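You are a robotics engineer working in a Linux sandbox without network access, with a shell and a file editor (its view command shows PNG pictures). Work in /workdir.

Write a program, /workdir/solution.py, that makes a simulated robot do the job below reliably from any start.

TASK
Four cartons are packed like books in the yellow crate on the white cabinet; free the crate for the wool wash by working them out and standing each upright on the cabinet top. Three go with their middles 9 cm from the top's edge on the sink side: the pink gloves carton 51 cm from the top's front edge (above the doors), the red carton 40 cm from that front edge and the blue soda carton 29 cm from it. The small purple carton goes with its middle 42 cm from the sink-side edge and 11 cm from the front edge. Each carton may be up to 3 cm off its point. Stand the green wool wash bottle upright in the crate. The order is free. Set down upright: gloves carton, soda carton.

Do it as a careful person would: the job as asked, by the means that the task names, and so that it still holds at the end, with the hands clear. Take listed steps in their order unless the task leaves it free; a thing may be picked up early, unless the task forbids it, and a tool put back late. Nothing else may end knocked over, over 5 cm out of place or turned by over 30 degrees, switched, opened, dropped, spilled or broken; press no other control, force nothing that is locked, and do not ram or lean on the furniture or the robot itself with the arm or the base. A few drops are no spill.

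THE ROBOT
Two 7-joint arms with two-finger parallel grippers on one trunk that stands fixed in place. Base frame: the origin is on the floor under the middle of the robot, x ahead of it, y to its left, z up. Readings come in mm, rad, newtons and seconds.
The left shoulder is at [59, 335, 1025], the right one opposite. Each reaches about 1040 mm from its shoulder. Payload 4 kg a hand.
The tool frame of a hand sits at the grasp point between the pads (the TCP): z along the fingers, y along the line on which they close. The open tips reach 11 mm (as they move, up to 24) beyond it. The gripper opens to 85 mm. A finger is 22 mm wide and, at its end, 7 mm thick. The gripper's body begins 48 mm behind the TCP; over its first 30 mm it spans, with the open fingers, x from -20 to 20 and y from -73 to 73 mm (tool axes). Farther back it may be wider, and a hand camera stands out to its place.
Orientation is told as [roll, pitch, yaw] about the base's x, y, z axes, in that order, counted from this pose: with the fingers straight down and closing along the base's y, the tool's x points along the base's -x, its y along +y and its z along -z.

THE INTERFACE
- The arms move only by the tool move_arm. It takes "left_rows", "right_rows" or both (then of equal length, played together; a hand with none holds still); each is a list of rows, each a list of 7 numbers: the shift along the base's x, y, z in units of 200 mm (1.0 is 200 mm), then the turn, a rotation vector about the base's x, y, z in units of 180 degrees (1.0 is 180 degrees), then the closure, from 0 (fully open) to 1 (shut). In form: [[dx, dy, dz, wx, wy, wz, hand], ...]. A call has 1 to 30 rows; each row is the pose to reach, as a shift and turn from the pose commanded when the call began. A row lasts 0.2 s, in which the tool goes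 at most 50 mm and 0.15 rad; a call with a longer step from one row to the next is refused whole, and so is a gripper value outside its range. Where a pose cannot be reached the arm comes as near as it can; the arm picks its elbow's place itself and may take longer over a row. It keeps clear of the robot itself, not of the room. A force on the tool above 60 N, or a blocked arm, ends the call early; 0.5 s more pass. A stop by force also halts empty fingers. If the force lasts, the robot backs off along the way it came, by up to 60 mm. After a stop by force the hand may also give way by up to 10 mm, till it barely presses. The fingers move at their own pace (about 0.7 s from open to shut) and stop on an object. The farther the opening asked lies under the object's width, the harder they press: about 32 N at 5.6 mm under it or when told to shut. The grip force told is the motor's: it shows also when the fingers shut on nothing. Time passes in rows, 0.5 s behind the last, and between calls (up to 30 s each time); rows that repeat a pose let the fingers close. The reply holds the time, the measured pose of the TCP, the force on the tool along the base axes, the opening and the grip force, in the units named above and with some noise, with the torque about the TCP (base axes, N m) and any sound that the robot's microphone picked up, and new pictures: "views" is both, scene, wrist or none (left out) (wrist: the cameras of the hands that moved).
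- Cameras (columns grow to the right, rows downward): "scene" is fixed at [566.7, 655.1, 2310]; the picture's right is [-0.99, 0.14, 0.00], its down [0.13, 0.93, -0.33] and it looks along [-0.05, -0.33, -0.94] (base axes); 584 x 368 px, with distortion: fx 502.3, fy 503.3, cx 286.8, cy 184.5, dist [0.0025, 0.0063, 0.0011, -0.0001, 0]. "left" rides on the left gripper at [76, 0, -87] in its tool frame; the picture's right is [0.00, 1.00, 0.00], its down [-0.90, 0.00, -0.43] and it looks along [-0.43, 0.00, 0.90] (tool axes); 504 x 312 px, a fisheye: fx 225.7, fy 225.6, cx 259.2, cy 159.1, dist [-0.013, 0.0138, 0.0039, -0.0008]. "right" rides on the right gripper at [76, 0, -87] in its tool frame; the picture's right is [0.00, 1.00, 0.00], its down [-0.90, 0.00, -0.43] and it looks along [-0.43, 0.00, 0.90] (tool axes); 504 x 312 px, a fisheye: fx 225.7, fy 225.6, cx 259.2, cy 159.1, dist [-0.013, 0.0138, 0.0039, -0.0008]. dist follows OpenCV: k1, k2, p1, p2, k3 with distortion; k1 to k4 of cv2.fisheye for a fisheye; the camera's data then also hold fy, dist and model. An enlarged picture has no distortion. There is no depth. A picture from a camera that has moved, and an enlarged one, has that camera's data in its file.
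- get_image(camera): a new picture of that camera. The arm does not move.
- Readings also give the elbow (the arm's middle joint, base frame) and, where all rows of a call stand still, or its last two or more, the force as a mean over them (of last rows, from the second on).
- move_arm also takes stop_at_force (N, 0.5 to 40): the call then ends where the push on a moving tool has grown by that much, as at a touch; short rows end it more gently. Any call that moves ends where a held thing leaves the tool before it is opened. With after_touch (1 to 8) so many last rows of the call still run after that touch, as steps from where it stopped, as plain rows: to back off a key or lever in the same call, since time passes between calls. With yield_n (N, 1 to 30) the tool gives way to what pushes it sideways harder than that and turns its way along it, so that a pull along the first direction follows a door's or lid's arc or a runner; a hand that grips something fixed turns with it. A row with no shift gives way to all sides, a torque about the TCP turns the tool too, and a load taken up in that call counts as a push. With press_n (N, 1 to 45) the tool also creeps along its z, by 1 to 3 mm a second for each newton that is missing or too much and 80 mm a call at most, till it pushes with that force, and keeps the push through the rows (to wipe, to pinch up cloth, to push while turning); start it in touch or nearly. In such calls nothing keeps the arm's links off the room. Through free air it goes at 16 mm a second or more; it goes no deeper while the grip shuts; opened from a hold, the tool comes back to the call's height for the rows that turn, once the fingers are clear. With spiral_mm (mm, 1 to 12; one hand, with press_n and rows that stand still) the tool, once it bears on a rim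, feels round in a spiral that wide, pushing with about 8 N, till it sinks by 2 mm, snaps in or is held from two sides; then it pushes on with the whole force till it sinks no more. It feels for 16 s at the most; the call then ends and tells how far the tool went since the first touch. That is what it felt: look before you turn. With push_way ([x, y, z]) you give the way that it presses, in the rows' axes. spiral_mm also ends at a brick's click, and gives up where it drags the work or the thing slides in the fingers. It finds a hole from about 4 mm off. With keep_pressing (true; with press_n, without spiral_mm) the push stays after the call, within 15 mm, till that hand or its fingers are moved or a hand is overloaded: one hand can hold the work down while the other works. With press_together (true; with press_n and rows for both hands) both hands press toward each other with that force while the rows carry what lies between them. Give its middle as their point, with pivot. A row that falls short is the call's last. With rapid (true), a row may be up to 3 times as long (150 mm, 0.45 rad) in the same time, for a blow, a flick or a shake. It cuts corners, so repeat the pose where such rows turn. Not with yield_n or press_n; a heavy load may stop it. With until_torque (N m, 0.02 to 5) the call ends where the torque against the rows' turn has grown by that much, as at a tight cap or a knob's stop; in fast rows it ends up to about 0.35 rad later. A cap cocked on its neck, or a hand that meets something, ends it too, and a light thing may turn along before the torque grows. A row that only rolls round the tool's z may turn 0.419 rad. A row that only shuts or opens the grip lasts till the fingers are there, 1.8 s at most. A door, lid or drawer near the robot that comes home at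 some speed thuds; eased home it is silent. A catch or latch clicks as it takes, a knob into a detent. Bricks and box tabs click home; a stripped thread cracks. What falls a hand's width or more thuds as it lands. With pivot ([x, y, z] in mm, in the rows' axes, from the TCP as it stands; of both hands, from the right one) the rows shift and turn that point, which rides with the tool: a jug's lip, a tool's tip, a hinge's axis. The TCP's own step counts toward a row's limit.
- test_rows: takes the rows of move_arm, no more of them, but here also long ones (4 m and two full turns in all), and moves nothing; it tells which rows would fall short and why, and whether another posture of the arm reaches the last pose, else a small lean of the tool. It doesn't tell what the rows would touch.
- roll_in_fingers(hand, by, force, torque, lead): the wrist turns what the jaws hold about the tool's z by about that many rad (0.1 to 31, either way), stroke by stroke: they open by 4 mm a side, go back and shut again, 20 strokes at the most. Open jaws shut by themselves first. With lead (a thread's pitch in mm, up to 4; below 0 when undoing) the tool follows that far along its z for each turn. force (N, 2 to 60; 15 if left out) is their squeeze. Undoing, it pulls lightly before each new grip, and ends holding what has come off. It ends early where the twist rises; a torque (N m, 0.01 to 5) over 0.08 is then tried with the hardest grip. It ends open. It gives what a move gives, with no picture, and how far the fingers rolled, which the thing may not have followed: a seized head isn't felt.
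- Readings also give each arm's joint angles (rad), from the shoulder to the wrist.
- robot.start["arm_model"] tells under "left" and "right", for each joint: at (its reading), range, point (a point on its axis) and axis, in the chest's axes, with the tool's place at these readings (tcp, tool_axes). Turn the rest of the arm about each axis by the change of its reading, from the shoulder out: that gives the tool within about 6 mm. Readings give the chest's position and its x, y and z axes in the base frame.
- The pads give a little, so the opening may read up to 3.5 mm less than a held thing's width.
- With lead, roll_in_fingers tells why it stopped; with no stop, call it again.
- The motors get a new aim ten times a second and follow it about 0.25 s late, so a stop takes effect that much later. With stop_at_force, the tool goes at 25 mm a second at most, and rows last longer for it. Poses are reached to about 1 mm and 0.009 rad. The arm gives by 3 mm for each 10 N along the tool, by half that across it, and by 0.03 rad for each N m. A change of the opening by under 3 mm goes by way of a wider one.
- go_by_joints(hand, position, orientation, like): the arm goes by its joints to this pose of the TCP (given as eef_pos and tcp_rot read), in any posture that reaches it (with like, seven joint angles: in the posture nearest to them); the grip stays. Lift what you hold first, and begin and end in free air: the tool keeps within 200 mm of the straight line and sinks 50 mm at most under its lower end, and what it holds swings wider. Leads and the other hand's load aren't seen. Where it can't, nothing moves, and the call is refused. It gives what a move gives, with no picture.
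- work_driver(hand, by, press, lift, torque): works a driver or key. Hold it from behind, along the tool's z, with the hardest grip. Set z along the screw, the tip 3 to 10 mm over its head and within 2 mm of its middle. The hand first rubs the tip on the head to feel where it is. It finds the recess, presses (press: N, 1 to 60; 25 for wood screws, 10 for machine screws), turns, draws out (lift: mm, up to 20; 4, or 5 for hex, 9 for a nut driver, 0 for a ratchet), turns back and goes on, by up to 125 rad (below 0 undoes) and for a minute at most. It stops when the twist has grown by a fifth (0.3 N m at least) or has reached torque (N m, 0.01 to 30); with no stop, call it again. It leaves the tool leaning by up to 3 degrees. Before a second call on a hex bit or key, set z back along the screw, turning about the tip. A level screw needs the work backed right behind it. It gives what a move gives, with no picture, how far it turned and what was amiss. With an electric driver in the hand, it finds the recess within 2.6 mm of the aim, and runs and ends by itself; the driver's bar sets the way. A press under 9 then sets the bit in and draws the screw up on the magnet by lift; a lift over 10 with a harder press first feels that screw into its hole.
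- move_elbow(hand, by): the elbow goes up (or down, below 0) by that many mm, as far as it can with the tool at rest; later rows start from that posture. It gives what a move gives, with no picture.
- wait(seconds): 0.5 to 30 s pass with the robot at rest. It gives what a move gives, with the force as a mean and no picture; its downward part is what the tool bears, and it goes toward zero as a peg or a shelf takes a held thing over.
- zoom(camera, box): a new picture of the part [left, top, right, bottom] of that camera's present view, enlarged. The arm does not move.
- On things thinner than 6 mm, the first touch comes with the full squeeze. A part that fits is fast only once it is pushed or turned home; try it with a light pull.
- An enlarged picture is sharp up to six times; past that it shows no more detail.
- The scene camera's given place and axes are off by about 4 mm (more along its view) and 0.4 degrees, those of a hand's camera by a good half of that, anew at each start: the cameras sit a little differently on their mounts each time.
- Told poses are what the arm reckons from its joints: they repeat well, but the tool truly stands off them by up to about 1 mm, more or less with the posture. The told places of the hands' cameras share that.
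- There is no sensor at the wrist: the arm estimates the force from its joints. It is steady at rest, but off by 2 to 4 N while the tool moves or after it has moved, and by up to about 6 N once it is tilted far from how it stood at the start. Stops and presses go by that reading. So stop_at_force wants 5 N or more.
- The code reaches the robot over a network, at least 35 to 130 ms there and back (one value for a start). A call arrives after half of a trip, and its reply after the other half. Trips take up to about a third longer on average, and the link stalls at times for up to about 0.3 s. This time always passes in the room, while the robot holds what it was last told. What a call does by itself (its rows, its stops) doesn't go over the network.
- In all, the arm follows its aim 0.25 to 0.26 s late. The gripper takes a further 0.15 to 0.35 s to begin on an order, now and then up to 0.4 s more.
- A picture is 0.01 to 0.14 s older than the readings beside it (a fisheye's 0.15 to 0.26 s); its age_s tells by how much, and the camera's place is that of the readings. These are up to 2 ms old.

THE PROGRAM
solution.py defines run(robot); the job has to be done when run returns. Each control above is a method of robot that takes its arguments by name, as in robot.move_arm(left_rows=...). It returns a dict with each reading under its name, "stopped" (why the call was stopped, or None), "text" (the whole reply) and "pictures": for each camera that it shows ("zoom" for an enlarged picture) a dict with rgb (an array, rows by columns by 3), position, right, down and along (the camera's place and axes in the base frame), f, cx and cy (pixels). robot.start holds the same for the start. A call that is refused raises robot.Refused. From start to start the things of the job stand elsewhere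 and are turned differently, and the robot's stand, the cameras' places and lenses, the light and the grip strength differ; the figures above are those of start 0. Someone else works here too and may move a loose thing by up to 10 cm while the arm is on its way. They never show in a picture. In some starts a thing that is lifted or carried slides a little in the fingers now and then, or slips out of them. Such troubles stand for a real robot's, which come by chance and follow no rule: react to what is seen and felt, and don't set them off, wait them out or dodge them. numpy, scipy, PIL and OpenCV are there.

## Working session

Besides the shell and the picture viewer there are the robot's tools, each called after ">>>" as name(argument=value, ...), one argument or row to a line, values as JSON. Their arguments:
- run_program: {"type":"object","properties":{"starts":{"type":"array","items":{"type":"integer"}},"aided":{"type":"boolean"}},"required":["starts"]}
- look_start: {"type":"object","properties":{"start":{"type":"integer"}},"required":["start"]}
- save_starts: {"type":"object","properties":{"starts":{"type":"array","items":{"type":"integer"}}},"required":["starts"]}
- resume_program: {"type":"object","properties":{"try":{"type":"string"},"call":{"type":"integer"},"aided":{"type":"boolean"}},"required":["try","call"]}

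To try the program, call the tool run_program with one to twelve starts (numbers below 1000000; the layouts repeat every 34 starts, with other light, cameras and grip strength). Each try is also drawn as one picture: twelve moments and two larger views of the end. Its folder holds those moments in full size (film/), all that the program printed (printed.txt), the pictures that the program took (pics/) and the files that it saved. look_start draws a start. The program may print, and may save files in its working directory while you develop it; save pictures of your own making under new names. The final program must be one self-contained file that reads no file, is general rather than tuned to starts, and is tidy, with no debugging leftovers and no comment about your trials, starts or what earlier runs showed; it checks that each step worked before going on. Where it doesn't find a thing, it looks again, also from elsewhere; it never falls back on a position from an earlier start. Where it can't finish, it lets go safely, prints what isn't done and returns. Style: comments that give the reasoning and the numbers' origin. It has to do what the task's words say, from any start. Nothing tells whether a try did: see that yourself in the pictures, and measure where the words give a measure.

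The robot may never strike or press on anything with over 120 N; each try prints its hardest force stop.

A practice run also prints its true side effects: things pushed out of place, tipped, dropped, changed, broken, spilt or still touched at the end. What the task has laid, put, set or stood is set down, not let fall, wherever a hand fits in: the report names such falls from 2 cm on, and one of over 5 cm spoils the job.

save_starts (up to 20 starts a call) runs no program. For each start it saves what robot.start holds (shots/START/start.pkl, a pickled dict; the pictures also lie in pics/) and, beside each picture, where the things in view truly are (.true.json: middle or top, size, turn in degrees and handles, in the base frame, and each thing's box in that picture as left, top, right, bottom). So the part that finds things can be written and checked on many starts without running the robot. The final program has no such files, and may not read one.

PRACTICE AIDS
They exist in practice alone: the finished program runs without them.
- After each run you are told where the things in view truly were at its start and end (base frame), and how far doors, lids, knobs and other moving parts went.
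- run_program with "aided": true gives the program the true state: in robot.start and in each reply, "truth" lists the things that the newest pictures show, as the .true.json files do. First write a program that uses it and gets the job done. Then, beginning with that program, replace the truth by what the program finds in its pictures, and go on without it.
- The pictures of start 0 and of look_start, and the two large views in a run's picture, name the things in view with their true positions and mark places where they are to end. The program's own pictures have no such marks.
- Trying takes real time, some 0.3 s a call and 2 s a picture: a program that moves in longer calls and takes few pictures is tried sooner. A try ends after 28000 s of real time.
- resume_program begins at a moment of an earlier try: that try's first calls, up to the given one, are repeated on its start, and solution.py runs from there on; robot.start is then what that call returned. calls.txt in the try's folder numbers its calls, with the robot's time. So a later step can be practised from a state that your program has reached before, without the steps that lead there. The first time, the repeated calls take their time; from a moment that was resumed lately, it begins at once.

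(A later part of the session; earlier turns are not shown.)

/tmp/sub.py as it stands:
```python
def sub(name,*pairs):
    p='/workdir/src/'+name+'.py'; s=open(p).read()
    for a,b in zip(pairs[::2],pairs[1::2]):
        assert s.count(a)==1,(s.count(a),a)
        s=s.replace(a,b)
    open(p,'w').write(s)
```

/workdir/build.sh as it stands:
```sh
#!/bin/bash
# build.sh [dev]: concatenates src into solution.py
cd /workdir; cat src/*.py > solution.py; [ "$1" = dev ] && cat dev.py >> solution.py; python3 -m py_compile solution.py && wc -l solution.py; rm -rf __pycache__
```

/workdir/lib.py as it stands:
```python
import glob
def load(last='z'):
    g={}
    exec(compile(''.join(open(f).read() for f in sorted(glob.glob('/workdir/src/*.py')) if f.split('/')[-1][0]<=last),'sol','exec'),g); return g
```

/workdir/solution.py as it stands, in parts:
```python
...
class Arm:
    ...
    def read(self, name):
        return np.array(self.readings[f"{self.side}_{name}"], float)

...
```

>>> run_program(
  starts=[44,49,61,67,66,41,45,63],
  aided=true,
)

```text
start 44: the program ran to its end; ended at 329 s after 213 calls; force stops 0; side effects: none; picture: runs/034_start44/film.png
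truly, at the start (base frame, mm): gloves box middle [540.0, 3.0, 964.0], turned 0.0 degrees; white cabinet top top [720.0, 200.0, 870.0], turned -90.0 degrees; colour catcher box middle [540.0, 47.0, 949.0], turned 0.0 degrees; washing soda box middle [573.0, 108.0, 959.0], turned 0.0 degrees; moth sachet box middle [540.0, -41.0, 944.0], turned 0.0 degrees; wool wash bottle middle [949.0, 93.0, 993.0], turned 4.0 degrees; can crate middle [540.0, 14.0, 915.0], turned -90.0 degrees; ammonia bottle cap middle [732.0, 149.0, 1179.0], turned -49.0 degrees; ammonia bottle middle [732.0, 149.0, 1028.0], turned -49.0 degrees; bleach jug cap middle [807.0, 248.0, 1227.0], turned -35.0 degrees; bleach jug middle [808.0, 247.0, 1053.0], turned -35.0 degrees
truly, at the end (base frame, mm): gloves box middle [927.0, -109.0, 960.0], turned 14.0 degrees; white cabinet top top [720.0, 200.0, 870.0], turned -90.0 degrees; colour catcher box middle [856.0, -11.0, 945.0], turned 66.0 degrees; washing soda box middle [708.0, -110.0, 955.0], turned 69.0 degrees; moth sachet box middle [529.0, 220.0, 940.0], turned -14.0 degrees; wool wash bottle middle [546.0, 15.0, 997.0], turned -20.0 degrees; can crate top [540.0, 14.0, 874.0], turned -90.0 degrees
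truly, parts that move: hot tap turns from 0 (shut) to 120 (open) degrees: 0 at the start, 0 to 0 on the way, 0 at the end; gas cock turns from 90 (shut) to 0 (open) degrees: -0 at the start, -0 to -0 on the way, -0 at the end; washer wall switch turns from -7 (shut) to 7 (open) degrees: 7 at the start, 7 to 7 on the way, 7 at the end; cold tap turns from 0 (shut) to 120 (open) degrees: 0 at the start, 0 to 0 on the way, 0 at the end
let go on purpose 99 mm from its point
Trouble: practice release.
Trouble: no clear way to move the red carton.
Trouble: no clear way to move the red carton.
Trouble: no clear way to move the red carton.
Trouble: no clear way to move the red carton.
Trouble: no clear way to move the red carton.
Not done: red carton.

start 49: the program ran to its end; ended at 374 s after 241 calls; force stops 0; side effects: none; picture: runs/034_start49/film.png
truly, at the start (base frame, mm): gloves box middle [468.0, -141.0, 964.0], turned 0.0 degrees; white cabinet top top [670.0, 100.0, 870.0], turned -90.0 degrees; colour catcher box middle [468.0, -97.0, 949.0], turned 0.0 degrees; washing soda box middle [493.0, -37.0, 959.0], turned 0.0 degrees; moth sachet box middle [468.0, -185.0, 944.0], turned 0.0 degrees; wool wash bottle middle [933.0, 18.0, 993.0], turned 20.0 degrees; ammonia bottle cap middle [660.0, 5.0, 1179.0], turned -49.0 degrees; ammonia bottle middle [660.0, 5.0, 1028.0], turned -49.0 degrees; bleach jug middle [736.0, 103.0, 1053.0], turned -35.0 degrees; can crate middle [468.0, -130.0, 915.0], turned -90.0 degrees; bleach jug cap middle [735.0, 104.0, 1227.0], turned -35.0 degrees
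truly, at the end (base frame, mm): gloves box middle [873.0, -209.0, 960.0], turned 9.0 degrees; white cabinet top top [670.0, 100.0, 870.0], turned -90.0 degrees; colour catcher box middle [765.0, -217.0, 945.0], turned 71.0 degrees; washing soda box middle [655.0, -209.0, 955.0], turned 63.0 degrees; moth sachet box middle [474.0, 121.0, 940.0], turned 48.0 degrees; wool wash bottle middle [466.0, -123.0, 997.0], turned -4.0 degrees; can crate top [468.0, -127.0, 874.0], turned -90.0 degrees; wool wash bottle cap middle [471.0, -124.0, 1132.0], turned -4.0 degrees
truly, parts that move: hot tap turns from 0 (shut) to 120 (open) degrees: 0 at the start, 0 to 0 on the way, 0 at the end; gas cock turns from 90 (shut) to 0 (open) degrees: -0 at the start, -0 to -0 on the way, -0 at the end; washer wall switch turns from -7 (shut) to 7 (open) degrees: 7 at the start, 7 to 7 on the way, 7 at the end; cold tap turns from 0 (shut) to 120 (open) degrees: 0 at the start, 0 to 0 on the way, 0 at the end
let go on purpose 112 mm from its point
Trouble: practice release.
Trouble: the purple carton has slid in the fingers.
Trouble: the wool wash bottle slipped out of the fingers.
Done: the cartons stand at their points and the wool wash in the crate.

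start 61: the program ran to its end; ended at 287 s after 181 calls; force stops 0; side effects: none; picture: runs/034_start61/film.png
truly, at the start (base frame, mm): gloves box middle [440.0, -47.0, 964.0], turned 0.0 degrees; white cabinet top top [620.0, 150.0, 870.0], turned -90.0 degrees; colour catcher box middle [440.0, -3.0, 949.0], turned 0.0 degrees; washing soda box middle [440.0, 49.0, 959.0], turned 0.0 degrees; moth sachet box middle [440.0, -91.0, 944.0], turned 0.0 degrees; wool wash bottle middle [854.0, -66.0, 993.0], turned 24.0 degrees; ammonia bottle cap middle [632.0, 99.0, 1179.0], turned -49.0 degrees; ammonia bottle middle [632.0, 99.0, 1028.0], turned -49.0 degrees; can crate middle [440.0, -36.0, 915.0], turned -90.0 degrees; bleach jug middle [708.0, 197.0, 1053.0], turned -35.0 degrees; bleach jug cap middle [707.0, 198.0, 1227.0], turned -35.0 degrees
truly, at the end (base frame, mm): gloves box middle [828.0, -167.0, 960.0], turned 24.0 degrees; white cabinet top top [620.0, 150.0, 870.0], turned -90.0 degrees; colour catcher box middle [719.0, -159.0, 945.0], turned 76.0 degrees; washing soda box middle [609.0, -161.0, 955.0], turned 68.0 degrees; moth sachet box middle [429.0, 170.0, 940.0], turned 44.0 degrees; wool wash bottle middle [436.0, -30.0, 997.0], turned 20.0 degrees; bleach jug cap middle [707.0, 198.0, 1227.0], turned -35.0 degrees; ammonia bottle cap middle [632.0, 99.0, 1179.0], turned -49.0 degrees; wool wash bottle cap middle [440.0, -28.0, 1132.0], turned 20.0 degrees
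truly, parts that move: hot tap turns from 0 (shut) to 120 (open) degrees: 0 at the start, 0 to 0 on the way, 0 at the end; gas cock turns from 90 (shut) to 0 (open) degrees: -0 at the start, -0 to -0 on the way, -0 at the end; washer wall switch turns from -7 (shut) to 7 (open) degrees: 7 at the start, 7 to 7 on the way, 7 at the end; cold tap turns from 0 (shut) to 120 (open) degrees: 0 at the start, 0 to 0 on the way, 0 at the end
let go on purpose 52 mm from its point
Trouble: practice release.
Done: the cartons stand at their points and the wool wash in the crate.

start 67: the program ran to its end; ended at 274 s after 174 calls; force stops 0; side effects: none; picture: runs/034_start67/film.png
truly, at the start (base frame, mm): gloves box middle [440.0, -152.0, 964.0], turned 0.0 degrees; white cabinet top top [620.0, 50.0, 870.0], turned -90.0 degrees; colour catcher box middle [440.0, -108.0, 949.0], turned 0.0 degrees; washing soda box middle [440.0, -56.0, 959.0], turned 0.0 degrees; moth sachet box middle [440.0, -196.0, 944.0], turned 0.0 degrees; wool wash bottle middle [896.0, 2.0, 993.0], turned 88.0 degrees; ammonia bottle cap middle [632.0, -6.0, 1179.0], turned -49.0 degrees; ammonia bottle middle [632.0, -6.0, 1028.0], turned -49.0 degrees; bleach jug middle [708.0, 92.0, 1053.0], turned -35.0 degrees; can crate middle [440.0, -141.0, 915.0], turned -90.0 degrees; wool wash bottle cap middle [896.0, 7.0, 1128.0], turned 88.0 degrees
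truly, at the end (base frame, mm): gloves box middle [828.0, -259.0, 960.0], turned 6.0 degrees; white cabinet top top [620.0, 50.0, 870.0], turned -90.0 degrees; colour catcher box middle [718.0, -259.0, 945.0], turned 66.0 degrees; washing soda box middle [607.0, -258.0, 955.0], turned 68.0 degrees; moth sachet box middle [427.0, 73.0, 940.0], turned 47.0 degrees; wool wash bottle middle [442.0, -142.0, 997.0], turned 58.0 degrees
truly, parts that move: hot tap turns from 0 (shut) to 120 (open) degrees: 0 at the start, 0 to 0 on the way, 0 at the end; gas cock turns from 90 (shut) to 0 (open) degrees: -0 at the start, -0 to -0 on the way, -0 at the end; washer wall switch turns from -7 (shut) to 7 (open) degrees: 7 at the start, 7 to 7 on the way, 7 at the end; cold tap turns from 0 (shut) to 120 (open) degrees: 0 at the start, 0 to 0 on the way, 0 at the end
let go on purpose 41 mm from its point
Trouble: practice release.
Done: the cartons stand at their points and the wool wash in the crate.

start 66: the program ran to its end; ended at 268 s after 174 calls; force stops 0; side effects: none; picture: runs/034_start66/film.png
truly, at the start (base frame, mm): gloves box middle [440.0, 233.0, 964.0], turned 0.0 degrees; white cabinet top top [620.0, 450.0, 870.0], turned -90.0 degrees; colour catcher box middle [440.0, 277.0, 949.0], turned 0.0 degrees; washing soda box middle [440.0, 329.0, 959.0], turned 0.0 degrees; moth sachet box middle [440.0, 189.0, 944.0], turned 0.0 degrees; wool wash bottle middle [883.0, 462.0, 993.0], turned -73.0 degrees; ammonia bottle cap middle [632.0, 379.0, 1179.0], turned -49.0 degrees; ammonia bottle middle [632.0, 379.0, 1028.0], turned -49.0 degrees; can crate middle [440.0, 244.0, 915.0], turned -90.0 degrees; bleach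 jug cap middle [707.0, 478.0, 1227.0], turned -35.0 degrees; bleach jug middle [708.0, 477.0, 1053.0], turned -35.0 degrees
truly, at the end (base frame, mm): gloves box middle [826.0, 141.0, 960.0], turned -14.0 degrees; white cabinet top top [620.0, 450.0, 870.0], turned -90.0 degrees; colour catcher box middle [710.0, 141.0, 945.0], turned -46.0 degrees; washing soda box middle [614.0, 142.0, 955.0], turned -69.0 degrees; moth sachet box middle [426.0, 471.0, 940.0], turned 21.0 degrees; wool wash bottle middle [443.0, 257.0, 997.0], turned -95.0 degrees; wool wash bottle cap middle [443.0, 253.0, 1132.0], turned -95.0 degrees; ammonia bottle cap middle [632.0, 379.0, 1179.0], turned -49.0 degrees; bleach jug cap middle [707.0, 478.0, 1227.0], turned -35.0 degrees
truly, parts that move: gas cock turns from 90 (shut) to 0 (open) degrees: -0 at the start, -0 to -0 on the way, -0 at the end; hot tap turns from 0 (shut) to 120 (open) degrees: 0 at the start, 0 to 0 on the way, 0 at the end; washer wall switch turns from -7 (shut) to 7 (open) degrees: 7 at the start, 7 to 7 on the way, 7 at the end; cold tap turns from 0 (shut) to 120 (open) degrees: 0 at the start, 0 to 0 on the way, 0 at the end
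let go on purpose 80 mm from its point
Trouble: practice release.
Done: the cartons stand at their points and the wool wash in the crate.

start 41: the program ran to its end; ended at 267 s after 174 calls; force stops 0; side effects: none; picture: runs/034_start41/film.png
truly, at the start (base frame, mm): gloves box middle [457.0, -41.0, 964.0], turned 0.0 degrees; white cabinet top top [670.0, 200.0, 870.0], turned -90.0 degrees; colour catcher box middle [457.0, 3.0, 949.0], turned 0.0 degrees; washing soda box middle [457.0, 55.0, 959.0], turned 0.0 degrees; moth sachet box middle [457.0, -85.0, 944.0], turned 0.0 degrees; wool wash bottle middle [946.0, 109.0, 993.0], turned -141.0 degrees; ammonia bottle cap middle [649.0, 105.0, 1179.0], turned -49.0 degrees; ammonia bottle middle [649.0, 105.0, 1028.0], turned -49.0 degrees; can crate middle [457.0, -30.0, 915.0], turned -90.0 degrees; bleach jug middle [725.0, 203.0, 1053.0], turned -35.0 degrees; bleach jug cap middle [724.0, 204.0, 1227.0], turned -35.0 degrees
truly, at the end (base frame, mm): gloves box middle [878.0, -106.0, 960.0], turned 15.0 degrees; colour catcher box middle [762.0, -103.0, 945.0], turned 68.0 degrees; washing soda box middle [658.0, -103.0, 955.0], turned 61.0 degrees; moth sachet box middle [479.0, 227.0, 940.0], turned 53.0 degrees; wool wash bottle middle [460.0, -25.0, 997.0], turned -164.0 degrees; wool wash bottle cap middle [456.0, -26.0, 1132.0], turned -164.0 degrees
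truly, parts that move: hot tap turns from 0 (shut) to 120 (open) degrees: 0 at the start, 0 to 0 on the way, 0 at the end; gas cock turns from 90 (shut) to 0 (open) degrees: -0 at the start, -0 to -0 on the way, -0 at the end; washer wall switch turns from -7 (shut) to 7 (open) degrees: 7 at the start, 7 to 7 on the way, 7 at the end; cold tap turns from 0 (shut) to 120 (open) degrees: 0 at the start, 0 to 0 on the way, 0 at the end
let go on purpose 53 mm from its point
Trouble: practice release.
Done: the cartons stand at their points and the wool wash in the crate.

start 45: the program ran to its end; ended at 323 s after 200 calls; force stops 0; side effects: none; picture: runs/034_start45/film.png
truly, at the start (base frame, mm): gloves box middle [490.0, -84.0, 964.0], turned 0.0 degrees; white cabinet top top [670.0, 100.0, 870.0], turned -90.0 degrees; colour catcher box middle [490.0, -40.0, 949.0], turned 0.0 degrees; washing soda box middle [512.0, 23.0, 959.0], turned 0.0 degrees; moth sachet box middle [490.0, -128.0, 944.0], turned 0.0 degrees; wool wash bottle middle [947.0, 62.0, 993.0], turned -88.0 degrees; ammonia bottle cap middle [682.0, 62.0, 1179.0], turned -49.0 degrees; can crate middle [490.0, -73.0, 915.0], turned -90.0 degrees; ammonia bottle middle [682.0, 62.0, 1028.0], turned -49.0 degrees; bleach jug cap middle [757.0, 161.0, 1227.0], turned -35.0 degrees; bleach jug middle [758.0, 160.0, 1053.0], turned -35.0 degrees
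truly, at the end (base frame, mm): gloves box middle [880.0, -208.0, 960.0], turned 9.0 degrees; white cabinet top top [670.0, 100.0, 870.0], turned -90.0 degrees; colour catcher box middle [769.0, -207.0, 945.0], turned 60.0 degrees; washing soda box middle [659.0, -207.0, 955.0], turned 62.0 degrees; moth sachet box middle [478.0, 120.0, 940.0], turned 8.0 degrees; wool wash bottle middle [510.0, -68.0, 997.0], turned -107.0 degrees; can crate top [490.0, -72.0, 874.0], turned -90.0 degrees
truly, parts that move: hot tap turns from 0 (shut) to 120 (open) degrees: 0 at the start, 0 to 0 on the way, 0 at the end; gas cock turns from 90 (shut) to 0 (open) degrees: -0 at the start, -0 to -0 on the way, -0 at the end; washer wall switch turns from -7 (shut) to 7 (open) degrees: 7 at the start, 7 to 7 on the way, 7 at the end; cold tap turns from 0 (shut) to 120 (open) degrees: 0 at the start, 0 to 0 on the way, 0 at the end
let go on purpose 77 mm from its point
Trouble: practice release.
Trouble: the purple carton has slid in the fingers.
Done: the cartons stand at their points and the wool wash in the crate.

start 63: the program ran to its end; ended at 293 s after 198 calls; force stops 0; side effects: none; picture: runs/034_start63/film.png
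truly, at the start (base frame, mm): gloves box middle [440.0, -54.0, 964.0], turned 0.0 degrees; white cabinet top top [620.0, 150.0, 870.0], turned -90.0 degrees; colour catcher box middle [440.0, -10.0, 949.0], turned 0.0 degrees; washing soda box middle [440.0, 42.0, 959.0], turned 0.0 degrees; moth sachet box middle [440.0, -98.0, 944.0], turned 0.0 degrees; wool wash bottle middle [847.0, 2.0, 993.0], turned 74.0 degrees; ammonia bottle cap middle [632.0, 92.0, 1179.0], turned -49.0 degrees; ammonia bottle middle [632.0, 92.0, 1028.0], turned -49.0 degrees; can crate middle [440.0, -43.0, 915.0], turned -90.0 degrees; bleach jug middle [708.0, 190.0, 1053.0], turned -35.0 degrees; wool wash bottle cap middle [848.0, 7.0, 1128.0], turned 74.0 degrees
truly, at the end (base frame, mm): gloves box middle [823.0, -152.0, 960.0], turned 13.0 degrees; white cabinet top top [620.0, 150.0, 870.0], turned -90.0 degrees; colour catcher box middle [720.0, -150.0, 945.0], turned 75.0 degrees; washing soda box middle [608.0, -152.0, 955.0], turned 69.0 degrees; moth sachet box middle [421.0, 178.0, 940.0], turned 55.0 degrees; wool wash bottle middle [441.0, -42.0, 997.0], turned 68.0 degrees; bleach jug cap middle [707.0, 191.0, 1227.0], turned -35.0 degrees; ammonia bottle cap middle [632.0, 92.0, 1179.0], turned -49.0 degrees
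truly, parts that move: hot tap turns from 0 (shut) to 120 (open) degrees: 0 at the start, 0 to 0 on the way, 0 at the end; gas cock turns from 90 (shut) to 0 (open) degrees: -0 at the start, -0 to -0 on the way, -0 at the end; washer wall switch turns from -7 (shut) to 7 (open) degrees: 7 at the start, 7 to 7 on the way, 7 at the end; cold tap turns from 0 (shut) to 120 (open) degrees: 0 at the start, 0 to 0 on the way, 0 at the end
Trouble: the pink gloves carton slipped out of the fingers.
let go on purpose 65 mm from its point
Trouble: practice release.
Done: the cartons stand at their points and the wool wash in the crate.
```

```bash
cd /workdir; rm -rf /tmp/src_034; cp -r src /tmp/src_034; for s in 49 61 67 66 41 45 63; do echo == $s; f=runs/034_start$s/log.txt; n=$(grep -n "PRINT Trouble: practice" $f | cut -d: -f1); sed -n "$n,\$p" $f | awk '/purple/{exit} {print}' | grep -E "plan|locate red|red/(set_down) |STUCK|TEST" | sed 's/ q \[[^]]*\]//; s/  */ /g' | cut -c1-110; done; grep -E "STUCK in choose|TEST|locate red|search.*red" runs/034_start44/log.txt | cut -c1-200 | head
```

```text
== 49
165.0 plan right 59 [ 892.9 -113.8 1029.2 16.1 40. ] d15 a40 [ 852.8 -93.5 1029.2 16.6 40. ]
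169.3 locate red err [3.2 1.6 0. ] y0 lean 0/0 sup 0.91 den 0.00 miss 126
172.3 locate red err [2.7 1.4 0. ] y0 lean 0/0 sup 0.91 den 0.00 miss 125
181.8 #114 red/set_down r 6 [ 852 -94 1029] 17/40 F [-3 0 1] g 39.1 19.1 (right hand): the force on the tool c
186.8 locate red err [2.7 0.6 0. ] y0 lean 0/0 sup 0.94 den 0.00 miss 117
192.2 plan right 28 [ 813.6 -105. 1012.4 17. 40. ] d31 a0 [ 763.3 -219.6 1012.4 70.3 40. ]
196.2 locate red err [2.7 0.5 0. ] y0 lean 0/0 sup 0.93 den 0.00 miss 117
198.5 locate red err [2.1 0. 0. ] y0 lean 0/0 sup 0.96 den 0.00 miss 116
216.1 #139 red/set_down r 13 [ 763 -220 1013] 70/40 F [-2 -2 1] g 39.1 19.3 3 (right hand): the force on the t
221.1 locate red err [1.3 1.1 0. ] y0 lean 0/0 sup 0.95 den 0.00 miss 8
== 61
173.5 plan right 75 [ 716.1 -114.7 1018.2 87.7 50. ] d24 a0 [ 717.2 -171.9 1018.2 75. 50. ]
177.3 locate red err [ 2.2 -0.2 0. ] y0 lean 0/0 sup 0.98 den 0.00 miss 50
180.0 locate red err [ 2.5 -0.1 0. ] y0 lean 0/0 sup 0.97 den 0.00 miss 50
197.7 #121 red/set_down r 14 [ 717 -164 1021] 75/50 F [ 2 -2 1] g 39.2 13.1 3 (right hand): the force on the t
202.8 locate red err [ 2.4 -0.2 0. ] y0 lean 0/0 sup 0.98 den 0.00 miss 2
== 67
166.9 plan right 39 [ 708.9 -236.9 1029.9 67.7 25. ] d15 a-20 [ 706.9 -279.6 1029.9 66.5 25. ]
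170.3 locate red err [-2.9 1.4 0. ] y0 lean 0/0 sup 0.97 den 0.00 miss 43
172.5 locate red err [-2.9 1.4 0. ] y0 lean 0/0 sup 1.00 den 0.00 miss 43
182.7 #115 red/set_down r 6 [ 707 -279 1030] 66/25 F [ 0 -1 1] g 38.8 20.5 (right hand): the force on the tool
187.5 locate red err [-2.9 1.9 0. ] y0 lean 0/0 sup 1.00 den 0.00 miss 1
== 66
157.1 plan left 71 [ 678.9 191.1 1029.4 -45.6 15. ] d15 a20 [ 722.1 128.4 1029.4 -46.3 15. ]
160.2 locate red err [ 0. -0.5 0. ] y0 lean 0/0 sup 0.98 den 0.00 miss 80
162.8 locate red err [0.6 0.3 0. ] y0 lean 0/0 sup 0.96 den 0.01 miss 81
174.2 #114 red/set_down l 5 [ 722 128 1029] -46/15 F [ 1 -2 0] g 39.2 16.3 (left hand): the force on the tool 
178.8 locate red err [0.9 0.2 0. ] y0 lean 0/0 sup 0.95 den 0.00 miss 5
== 41
159.7 plan right 53 [ 774.8 -30.4 1029.2 72.3 40. ] d15 a20 [ 765.9 -92.3 1029.2 68. 40. ]
163.4 locate red err [-4.5 -1.1 0. ] y0 lean 0/0 sup 0.91 den 0.00 miss 61
165.3 locate red err [-4.4 -2.2 0. ] y0 lean 0/0 sup 0.89 den 0.00 miss 60
175.1 #114 red/set_down r 6 [ 766 -93 1029] 68/40 F [0 0 1] g 39.8 12.5 (right hand): the force on the tool ch
179.8 locate red err [-3.6 -2.3 0. ] y0 lean 0/0 sup 0.91 den 0.00 miss 8
== 45
172.4 plan right 45 [ 786.3 -117.5 1028.5 75.9 45. ] d15 a20 [ 773.8 -195.6 1028.5 60.2 45. ]
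176.3 locate red err [-1.6 -2.8 0. ] y0 lean 0/0 sup 0.86 den 0.00 miss 76
178.5 locate red err [-1.3 -2.9 0. ] y0 lean 0/0 sup 0.88 den 0.00 miss 76
190.0 #115 red/set_down r 6 [ 774 -197 1029] 60/45 F [-1 -1 1] g 39.1 13.4 (right hand): the force on the tool
195.1 locate red err [-1.7 -1.2 0. ] y0 lean 0/0 sup 0.91 den 0.00 miss 0
== 63
193.0 plan right 49 [ 719.6 -131.7 1006.9 60.1 30. ] d37 a-40 [ 706.9 -194.5 1006.9 75.7 30. ]
195.9 locate red err [-2.4 -0.5 0. ] y0 lean 0/0 sup 0.97 den 0.00 miss 65
198.3 locate red err [-2.7 0.1 0. ] y0 lean 0/0 sup 1.00 den 0.00 miss 65
207.8 #138 red/set_down r 5 [ 707 -195 1007] 76/30 F [ 0 -1 1] g 39.1 14.7 (right hand): the force on the tool
212.6 locate red err [-3.7 -0.2 0. ] y0 lean 0/0 sup 1.00 den 0.00 miss 5
 34.6    search look_into_crate True red err [-0.3  0.8  0. ] y0 lean 0/0 sup 0.94 den 0.07
133.9    locate red err [ 3.  -0.2  0. ] y0 lean 0/0 sup 0.91 den 0.00 miss 317
136.1    locate red err [ 1.2 -0.6  0. ] y0 lean 0/0 sup 0.90 den 0.00 miss 319
160.6    locate red err [ 2.5 -1.8  0. ] y0 lean 0/0 sup 0.99 den 0.00 miss 105
160.6    STUCK in choose no clear way to move the red carton
179.5    search find_again True red err [ 9.3 -9.   0. ] y15 lean 0/0 sup 0.41 den 0.10
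179.5    STUCK in choose no clear way to move the red carton
194.8    search find_again True red err [ 8.7 -8.4  0. ] y15 lean 0/0 sup 0.42 den 0.10
194.8    STUCK in choose no clear way to move the red carton
210.3    search find_again True red err [ 9.1 -8.3  0. ] y16 lean 0/0 sup 0.42 den 0.09
```

```bash
cd /workdir; ./build.sh; awk 'length>100{print "long "FNR}' solution.py; python -m pyflakes solution.py 2>/dev/null; grep -n -i -E "start [0-9]|run [0-9]|trial|practice|debug|truth|open\(" solution.py; diff /tmp/solution_028.py solution.py | grep '^>' | cut -c3-
```

```text
1707 solution.py
663:                trials = np.tile(path[index - 1:index + 2], (14, 1, 1))
664:                trials[1, 1] = trials[0, ::2].mean(axis=0)
665:                trials[2:, 1] += random.normal(0, size, (12, 5)) * spread
666:                trials[8:, 1, 2] += random.normal(0, 100 * size, 6)
667:                costs = self.path_costs(trials, need)
671:                    path[index] = trials[np.argmin(costs), 1]
951:        trial = copy.copy(self)
952:        trial.things = dict(self.things)
954:            plans = trial.plans(key, trial.goal(key))
959:            thing = trial.things[key] = carried(trial.things[key], grasp, release)
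        self.extra_reach = 0.0
        return middles, radii, spare + self.extra_reach
    def route(self, start, goal, level=False):
        """Corners of a cheap, clear path between two poses, at their height if `level`; or None.
            barred = level & (np.abs(poses[:, 2] - goal[2]) > abs(start[2] - goal[2]) + 1)
            return np.where(barred, np.inf, np.minimum(12, (at_ends - 2 + 0.1 * away).min(axis=1)))
SKIM = 6.0               # a lift that just frees a carton's foot, and is no fall if the grip fails
Plan = namedtuple("Plan", "cost side grasp depth along release")
def grasp_pose(thing, heading, tilt, depth, along=0.0):
    """The pose with the pads `along` beyond a thing's middle and down to `depth` under its top."""
    x, y, z = thing.top + (along - (tip - 14) * sin) * about_z(heading)[:, 0]
    def within_slide(self, key, aim):
        """The aim, if a carton is close to it. Else spots near the carton from which it can be
        taken by its middle: there no taller thing is within half the hand's width, 73 mm."""
        thing = self.things[key]
        if np.linalg.norm(aim.spots - thing.place, axis=1).min() < 70:
            return aim
        spots = self.spots_round(thing.place, 80, 20)
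        tops = spots + thing.high[2] * UP
        room = np.min([other.distance(tops) for other in self.others(key)], axis=0)
        costs = np.linalg.norm(spots - thing.place, axis=1) / 10 + 30 * ramp(room, 90, 60)
        best = np.argsort(costs)[:12]
        return Aim(spots[best], costs[best])

        """Ways to take an upright thing by its middle, each as a plan without its release."""
                                  poses[index] + rise * RISE, depth - rise, 0.0))
    def end_grasps(self, key):
        """Ways to take a carton on the top nearer to an end, for when a taller thing stands too
        close to its middle. Lifted like this it would swing in the fingers, so it is only slid."""
        thing, found = self.things[key], []
        if not thing.carton or key in self.packed():
            return found
        # The least depth is what a carton may sink by in the fingers.
        ways = np.array([(tilt, depth, sixths * thing.size[0] / 6) for tilt in range(0, 60, 5)
                         for depth in np.linspace(SAG, full_depth(thing, tilt), 3)
                         for sixths in (-2, -1, 1, 2)])
        for side, shoulder in self.shoulders.items():
            bearing = self.bearing(side, thing.place)
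            poses = np.array([grasp_pose(thing, bearing, *way) for way in ways])
            arm = Reach(shoulder, open_width(thing), self.obstacles(key))
            column = np.linspace(poses, stand_off(thing, poses), 4)
            costs = (tightness(*np.min([*map(arm.room, column)], axis=0))
                     - 0.5 * ways[:, 1] + 0.15 * np.abs(ways[:, 2]))
            found += [(costs[index], side, poses[index], *ways[index, 1:])
                      for index in np.flatnonzero(np.isfinite(costs))]
        return found

    def release(self, key, side, hold, aim, by_end):
        thing, aim = self.things[key], self.within_slide(key, aim) if by_end else aim
    def plans(self, key, aim, by_end=False):
        for cost, side, grasp, depth, along in (self.end_grasps if by_end else self.grasps)(key):
            more, release = self.release(key, side, grasp, aim, by_end)
                found.append(Plan(cost + more, side, grasp, depth, along, release))
            _, side, grasp, *_, release = plans[0]
        good = clear >= np.clip(clear[-1] - 1, -15, 12)
        return paths[np.argmax(good), -1] if good.any() else start
        """A path for an empty hand from where it is, even if that is past the usual reach."""
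        arm = Reach(self.shoulders[side], gap, self.obstacles() + [other_arm])
        arm.extra_reach = max(-arm.room(start[None])[1][0], 0)
        return arm.route(start, goal)
    def sliding_load(self, key, hold):
        """A held thing as points in tool axes, its foot raised so that the top is no obstacle."""
        return in_tool(hold, points)

    def drawn_in(self, key, side, hold):
        """Where the arm is strong enough to lift a held thing: the pose itself, or else the best
        one to which it can slide the thing along the top. None if there is no such pose."""
        thing, load = self.things[key], self.sliding_load(key, hold)
        shape = self.shoulders[side], grip_width(thing), self.obstacles(key), load
    def slide_route(self, key, side, hold, release, other_arm):
        """A path that skims the top, for a carton that is held by an end."""
        thing = self.things[key]
        arm = Reach(self.shoulders[side], grip_width(thing), self.obstacles(key) + [other_arm],
                    self.sliding_load(key, hold), ground=self.top)
        return arm.route(hold + SKIM * RISE, release + SKIM * RISE, level=True)

    def carry_route(self, key, side, hold, release, other_arm, by_end=False):
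        if by_end:
            return self.slide_route(key, side, hold, release, other_arm)
    def __init__(self, arm, key, eyes, by_end):
        self.by_end, self.lost = by_end, False
        # A carton that is held by an end only skims the top, so it can't sink far in the fingers.
        hanging = self.thing.carton and not by_end
        self.imprint = Imprint(self.thing, *eyes.look(arm.side)) if hanging else None
        held = self.key, self.arm.side, self.arm.pose
        cost, release = self.world.release(*held, aim, self.by_end)
        route = self.world.carry_route(*held, release, other_arm, self.by_end)
        corners = [under + (SKIM if self.by_end else LOW) * RISE]
        plans = (plan for by_end in (False, True)      # a grip at the middle, if any will do
                 for plan in sorted(self.world.plans(key, aim, by_end), key=cost)[:12])
        for plan in plans:
            carry = self.world.carry_route(key, arm.side, plan.grasp, plan.release, body,
                                           by_end=plan.along != 0)
                grasp = grasp_pose(self.things[key], *plan.grasp[3:], plan.depth, plan.along)
                arm.go([stand_off(self.things[key], grasp)], CARRY)
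    def grasp(self, arm, key, way, depth, along=0.0):
        pose = grasp_pose(thing, *way, depth, along)
        return Grip(arm, key, self.eyes, by_end=along != 0)
            grip = self.grasp(arm, key, plan.grasp[3:], plan.depth, plan.along)
            if plan.depth < SAFE_DEPTH and not plan.along and self.loosen(grip, depth - plan.depth):
```

```bash
cd /workdir; cat > /tmp/p8.py <<'EOF'
exec(open('/tmp/sub.py').read())
sub('c_plan',"        self.extra_reach = 0.0\n","        self.extra_reach = 0.0                                     # mm granted beyond the limits\n")
sub('d_world','''        """The aim, if a carton is close to it. Else spots near the carton from which it can be
        taken by its middle: there no taller thing is within half the hand's width, 73 mm."""
''','''        """The aim, if a short slide takes a carton there. Else spots near it from which it can be
        taken by its middle: there no taller thing is within half the hand's width, 73 mm."""
''')
EOF
python /tmp/p8.py; ./build.sh; awk 'length>100{print "long "FNR}' solution.py; OMP_NUM_THREADS=1 python t_fake.py "[2]"; cp solution.py /tmp/solution_035.py; cp solution.py solution_035_backup.txt; rm -rf /tmp/src_035; cp -r src /tmp/src_035
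```

```text
1707 solution.py
2 25s 201s pinR bluRR redR purL botR [] l q1.0 [-1.  2.] r q2.6 [-24.  40.] (102, 'ammonia', 'r', 'botR')
```

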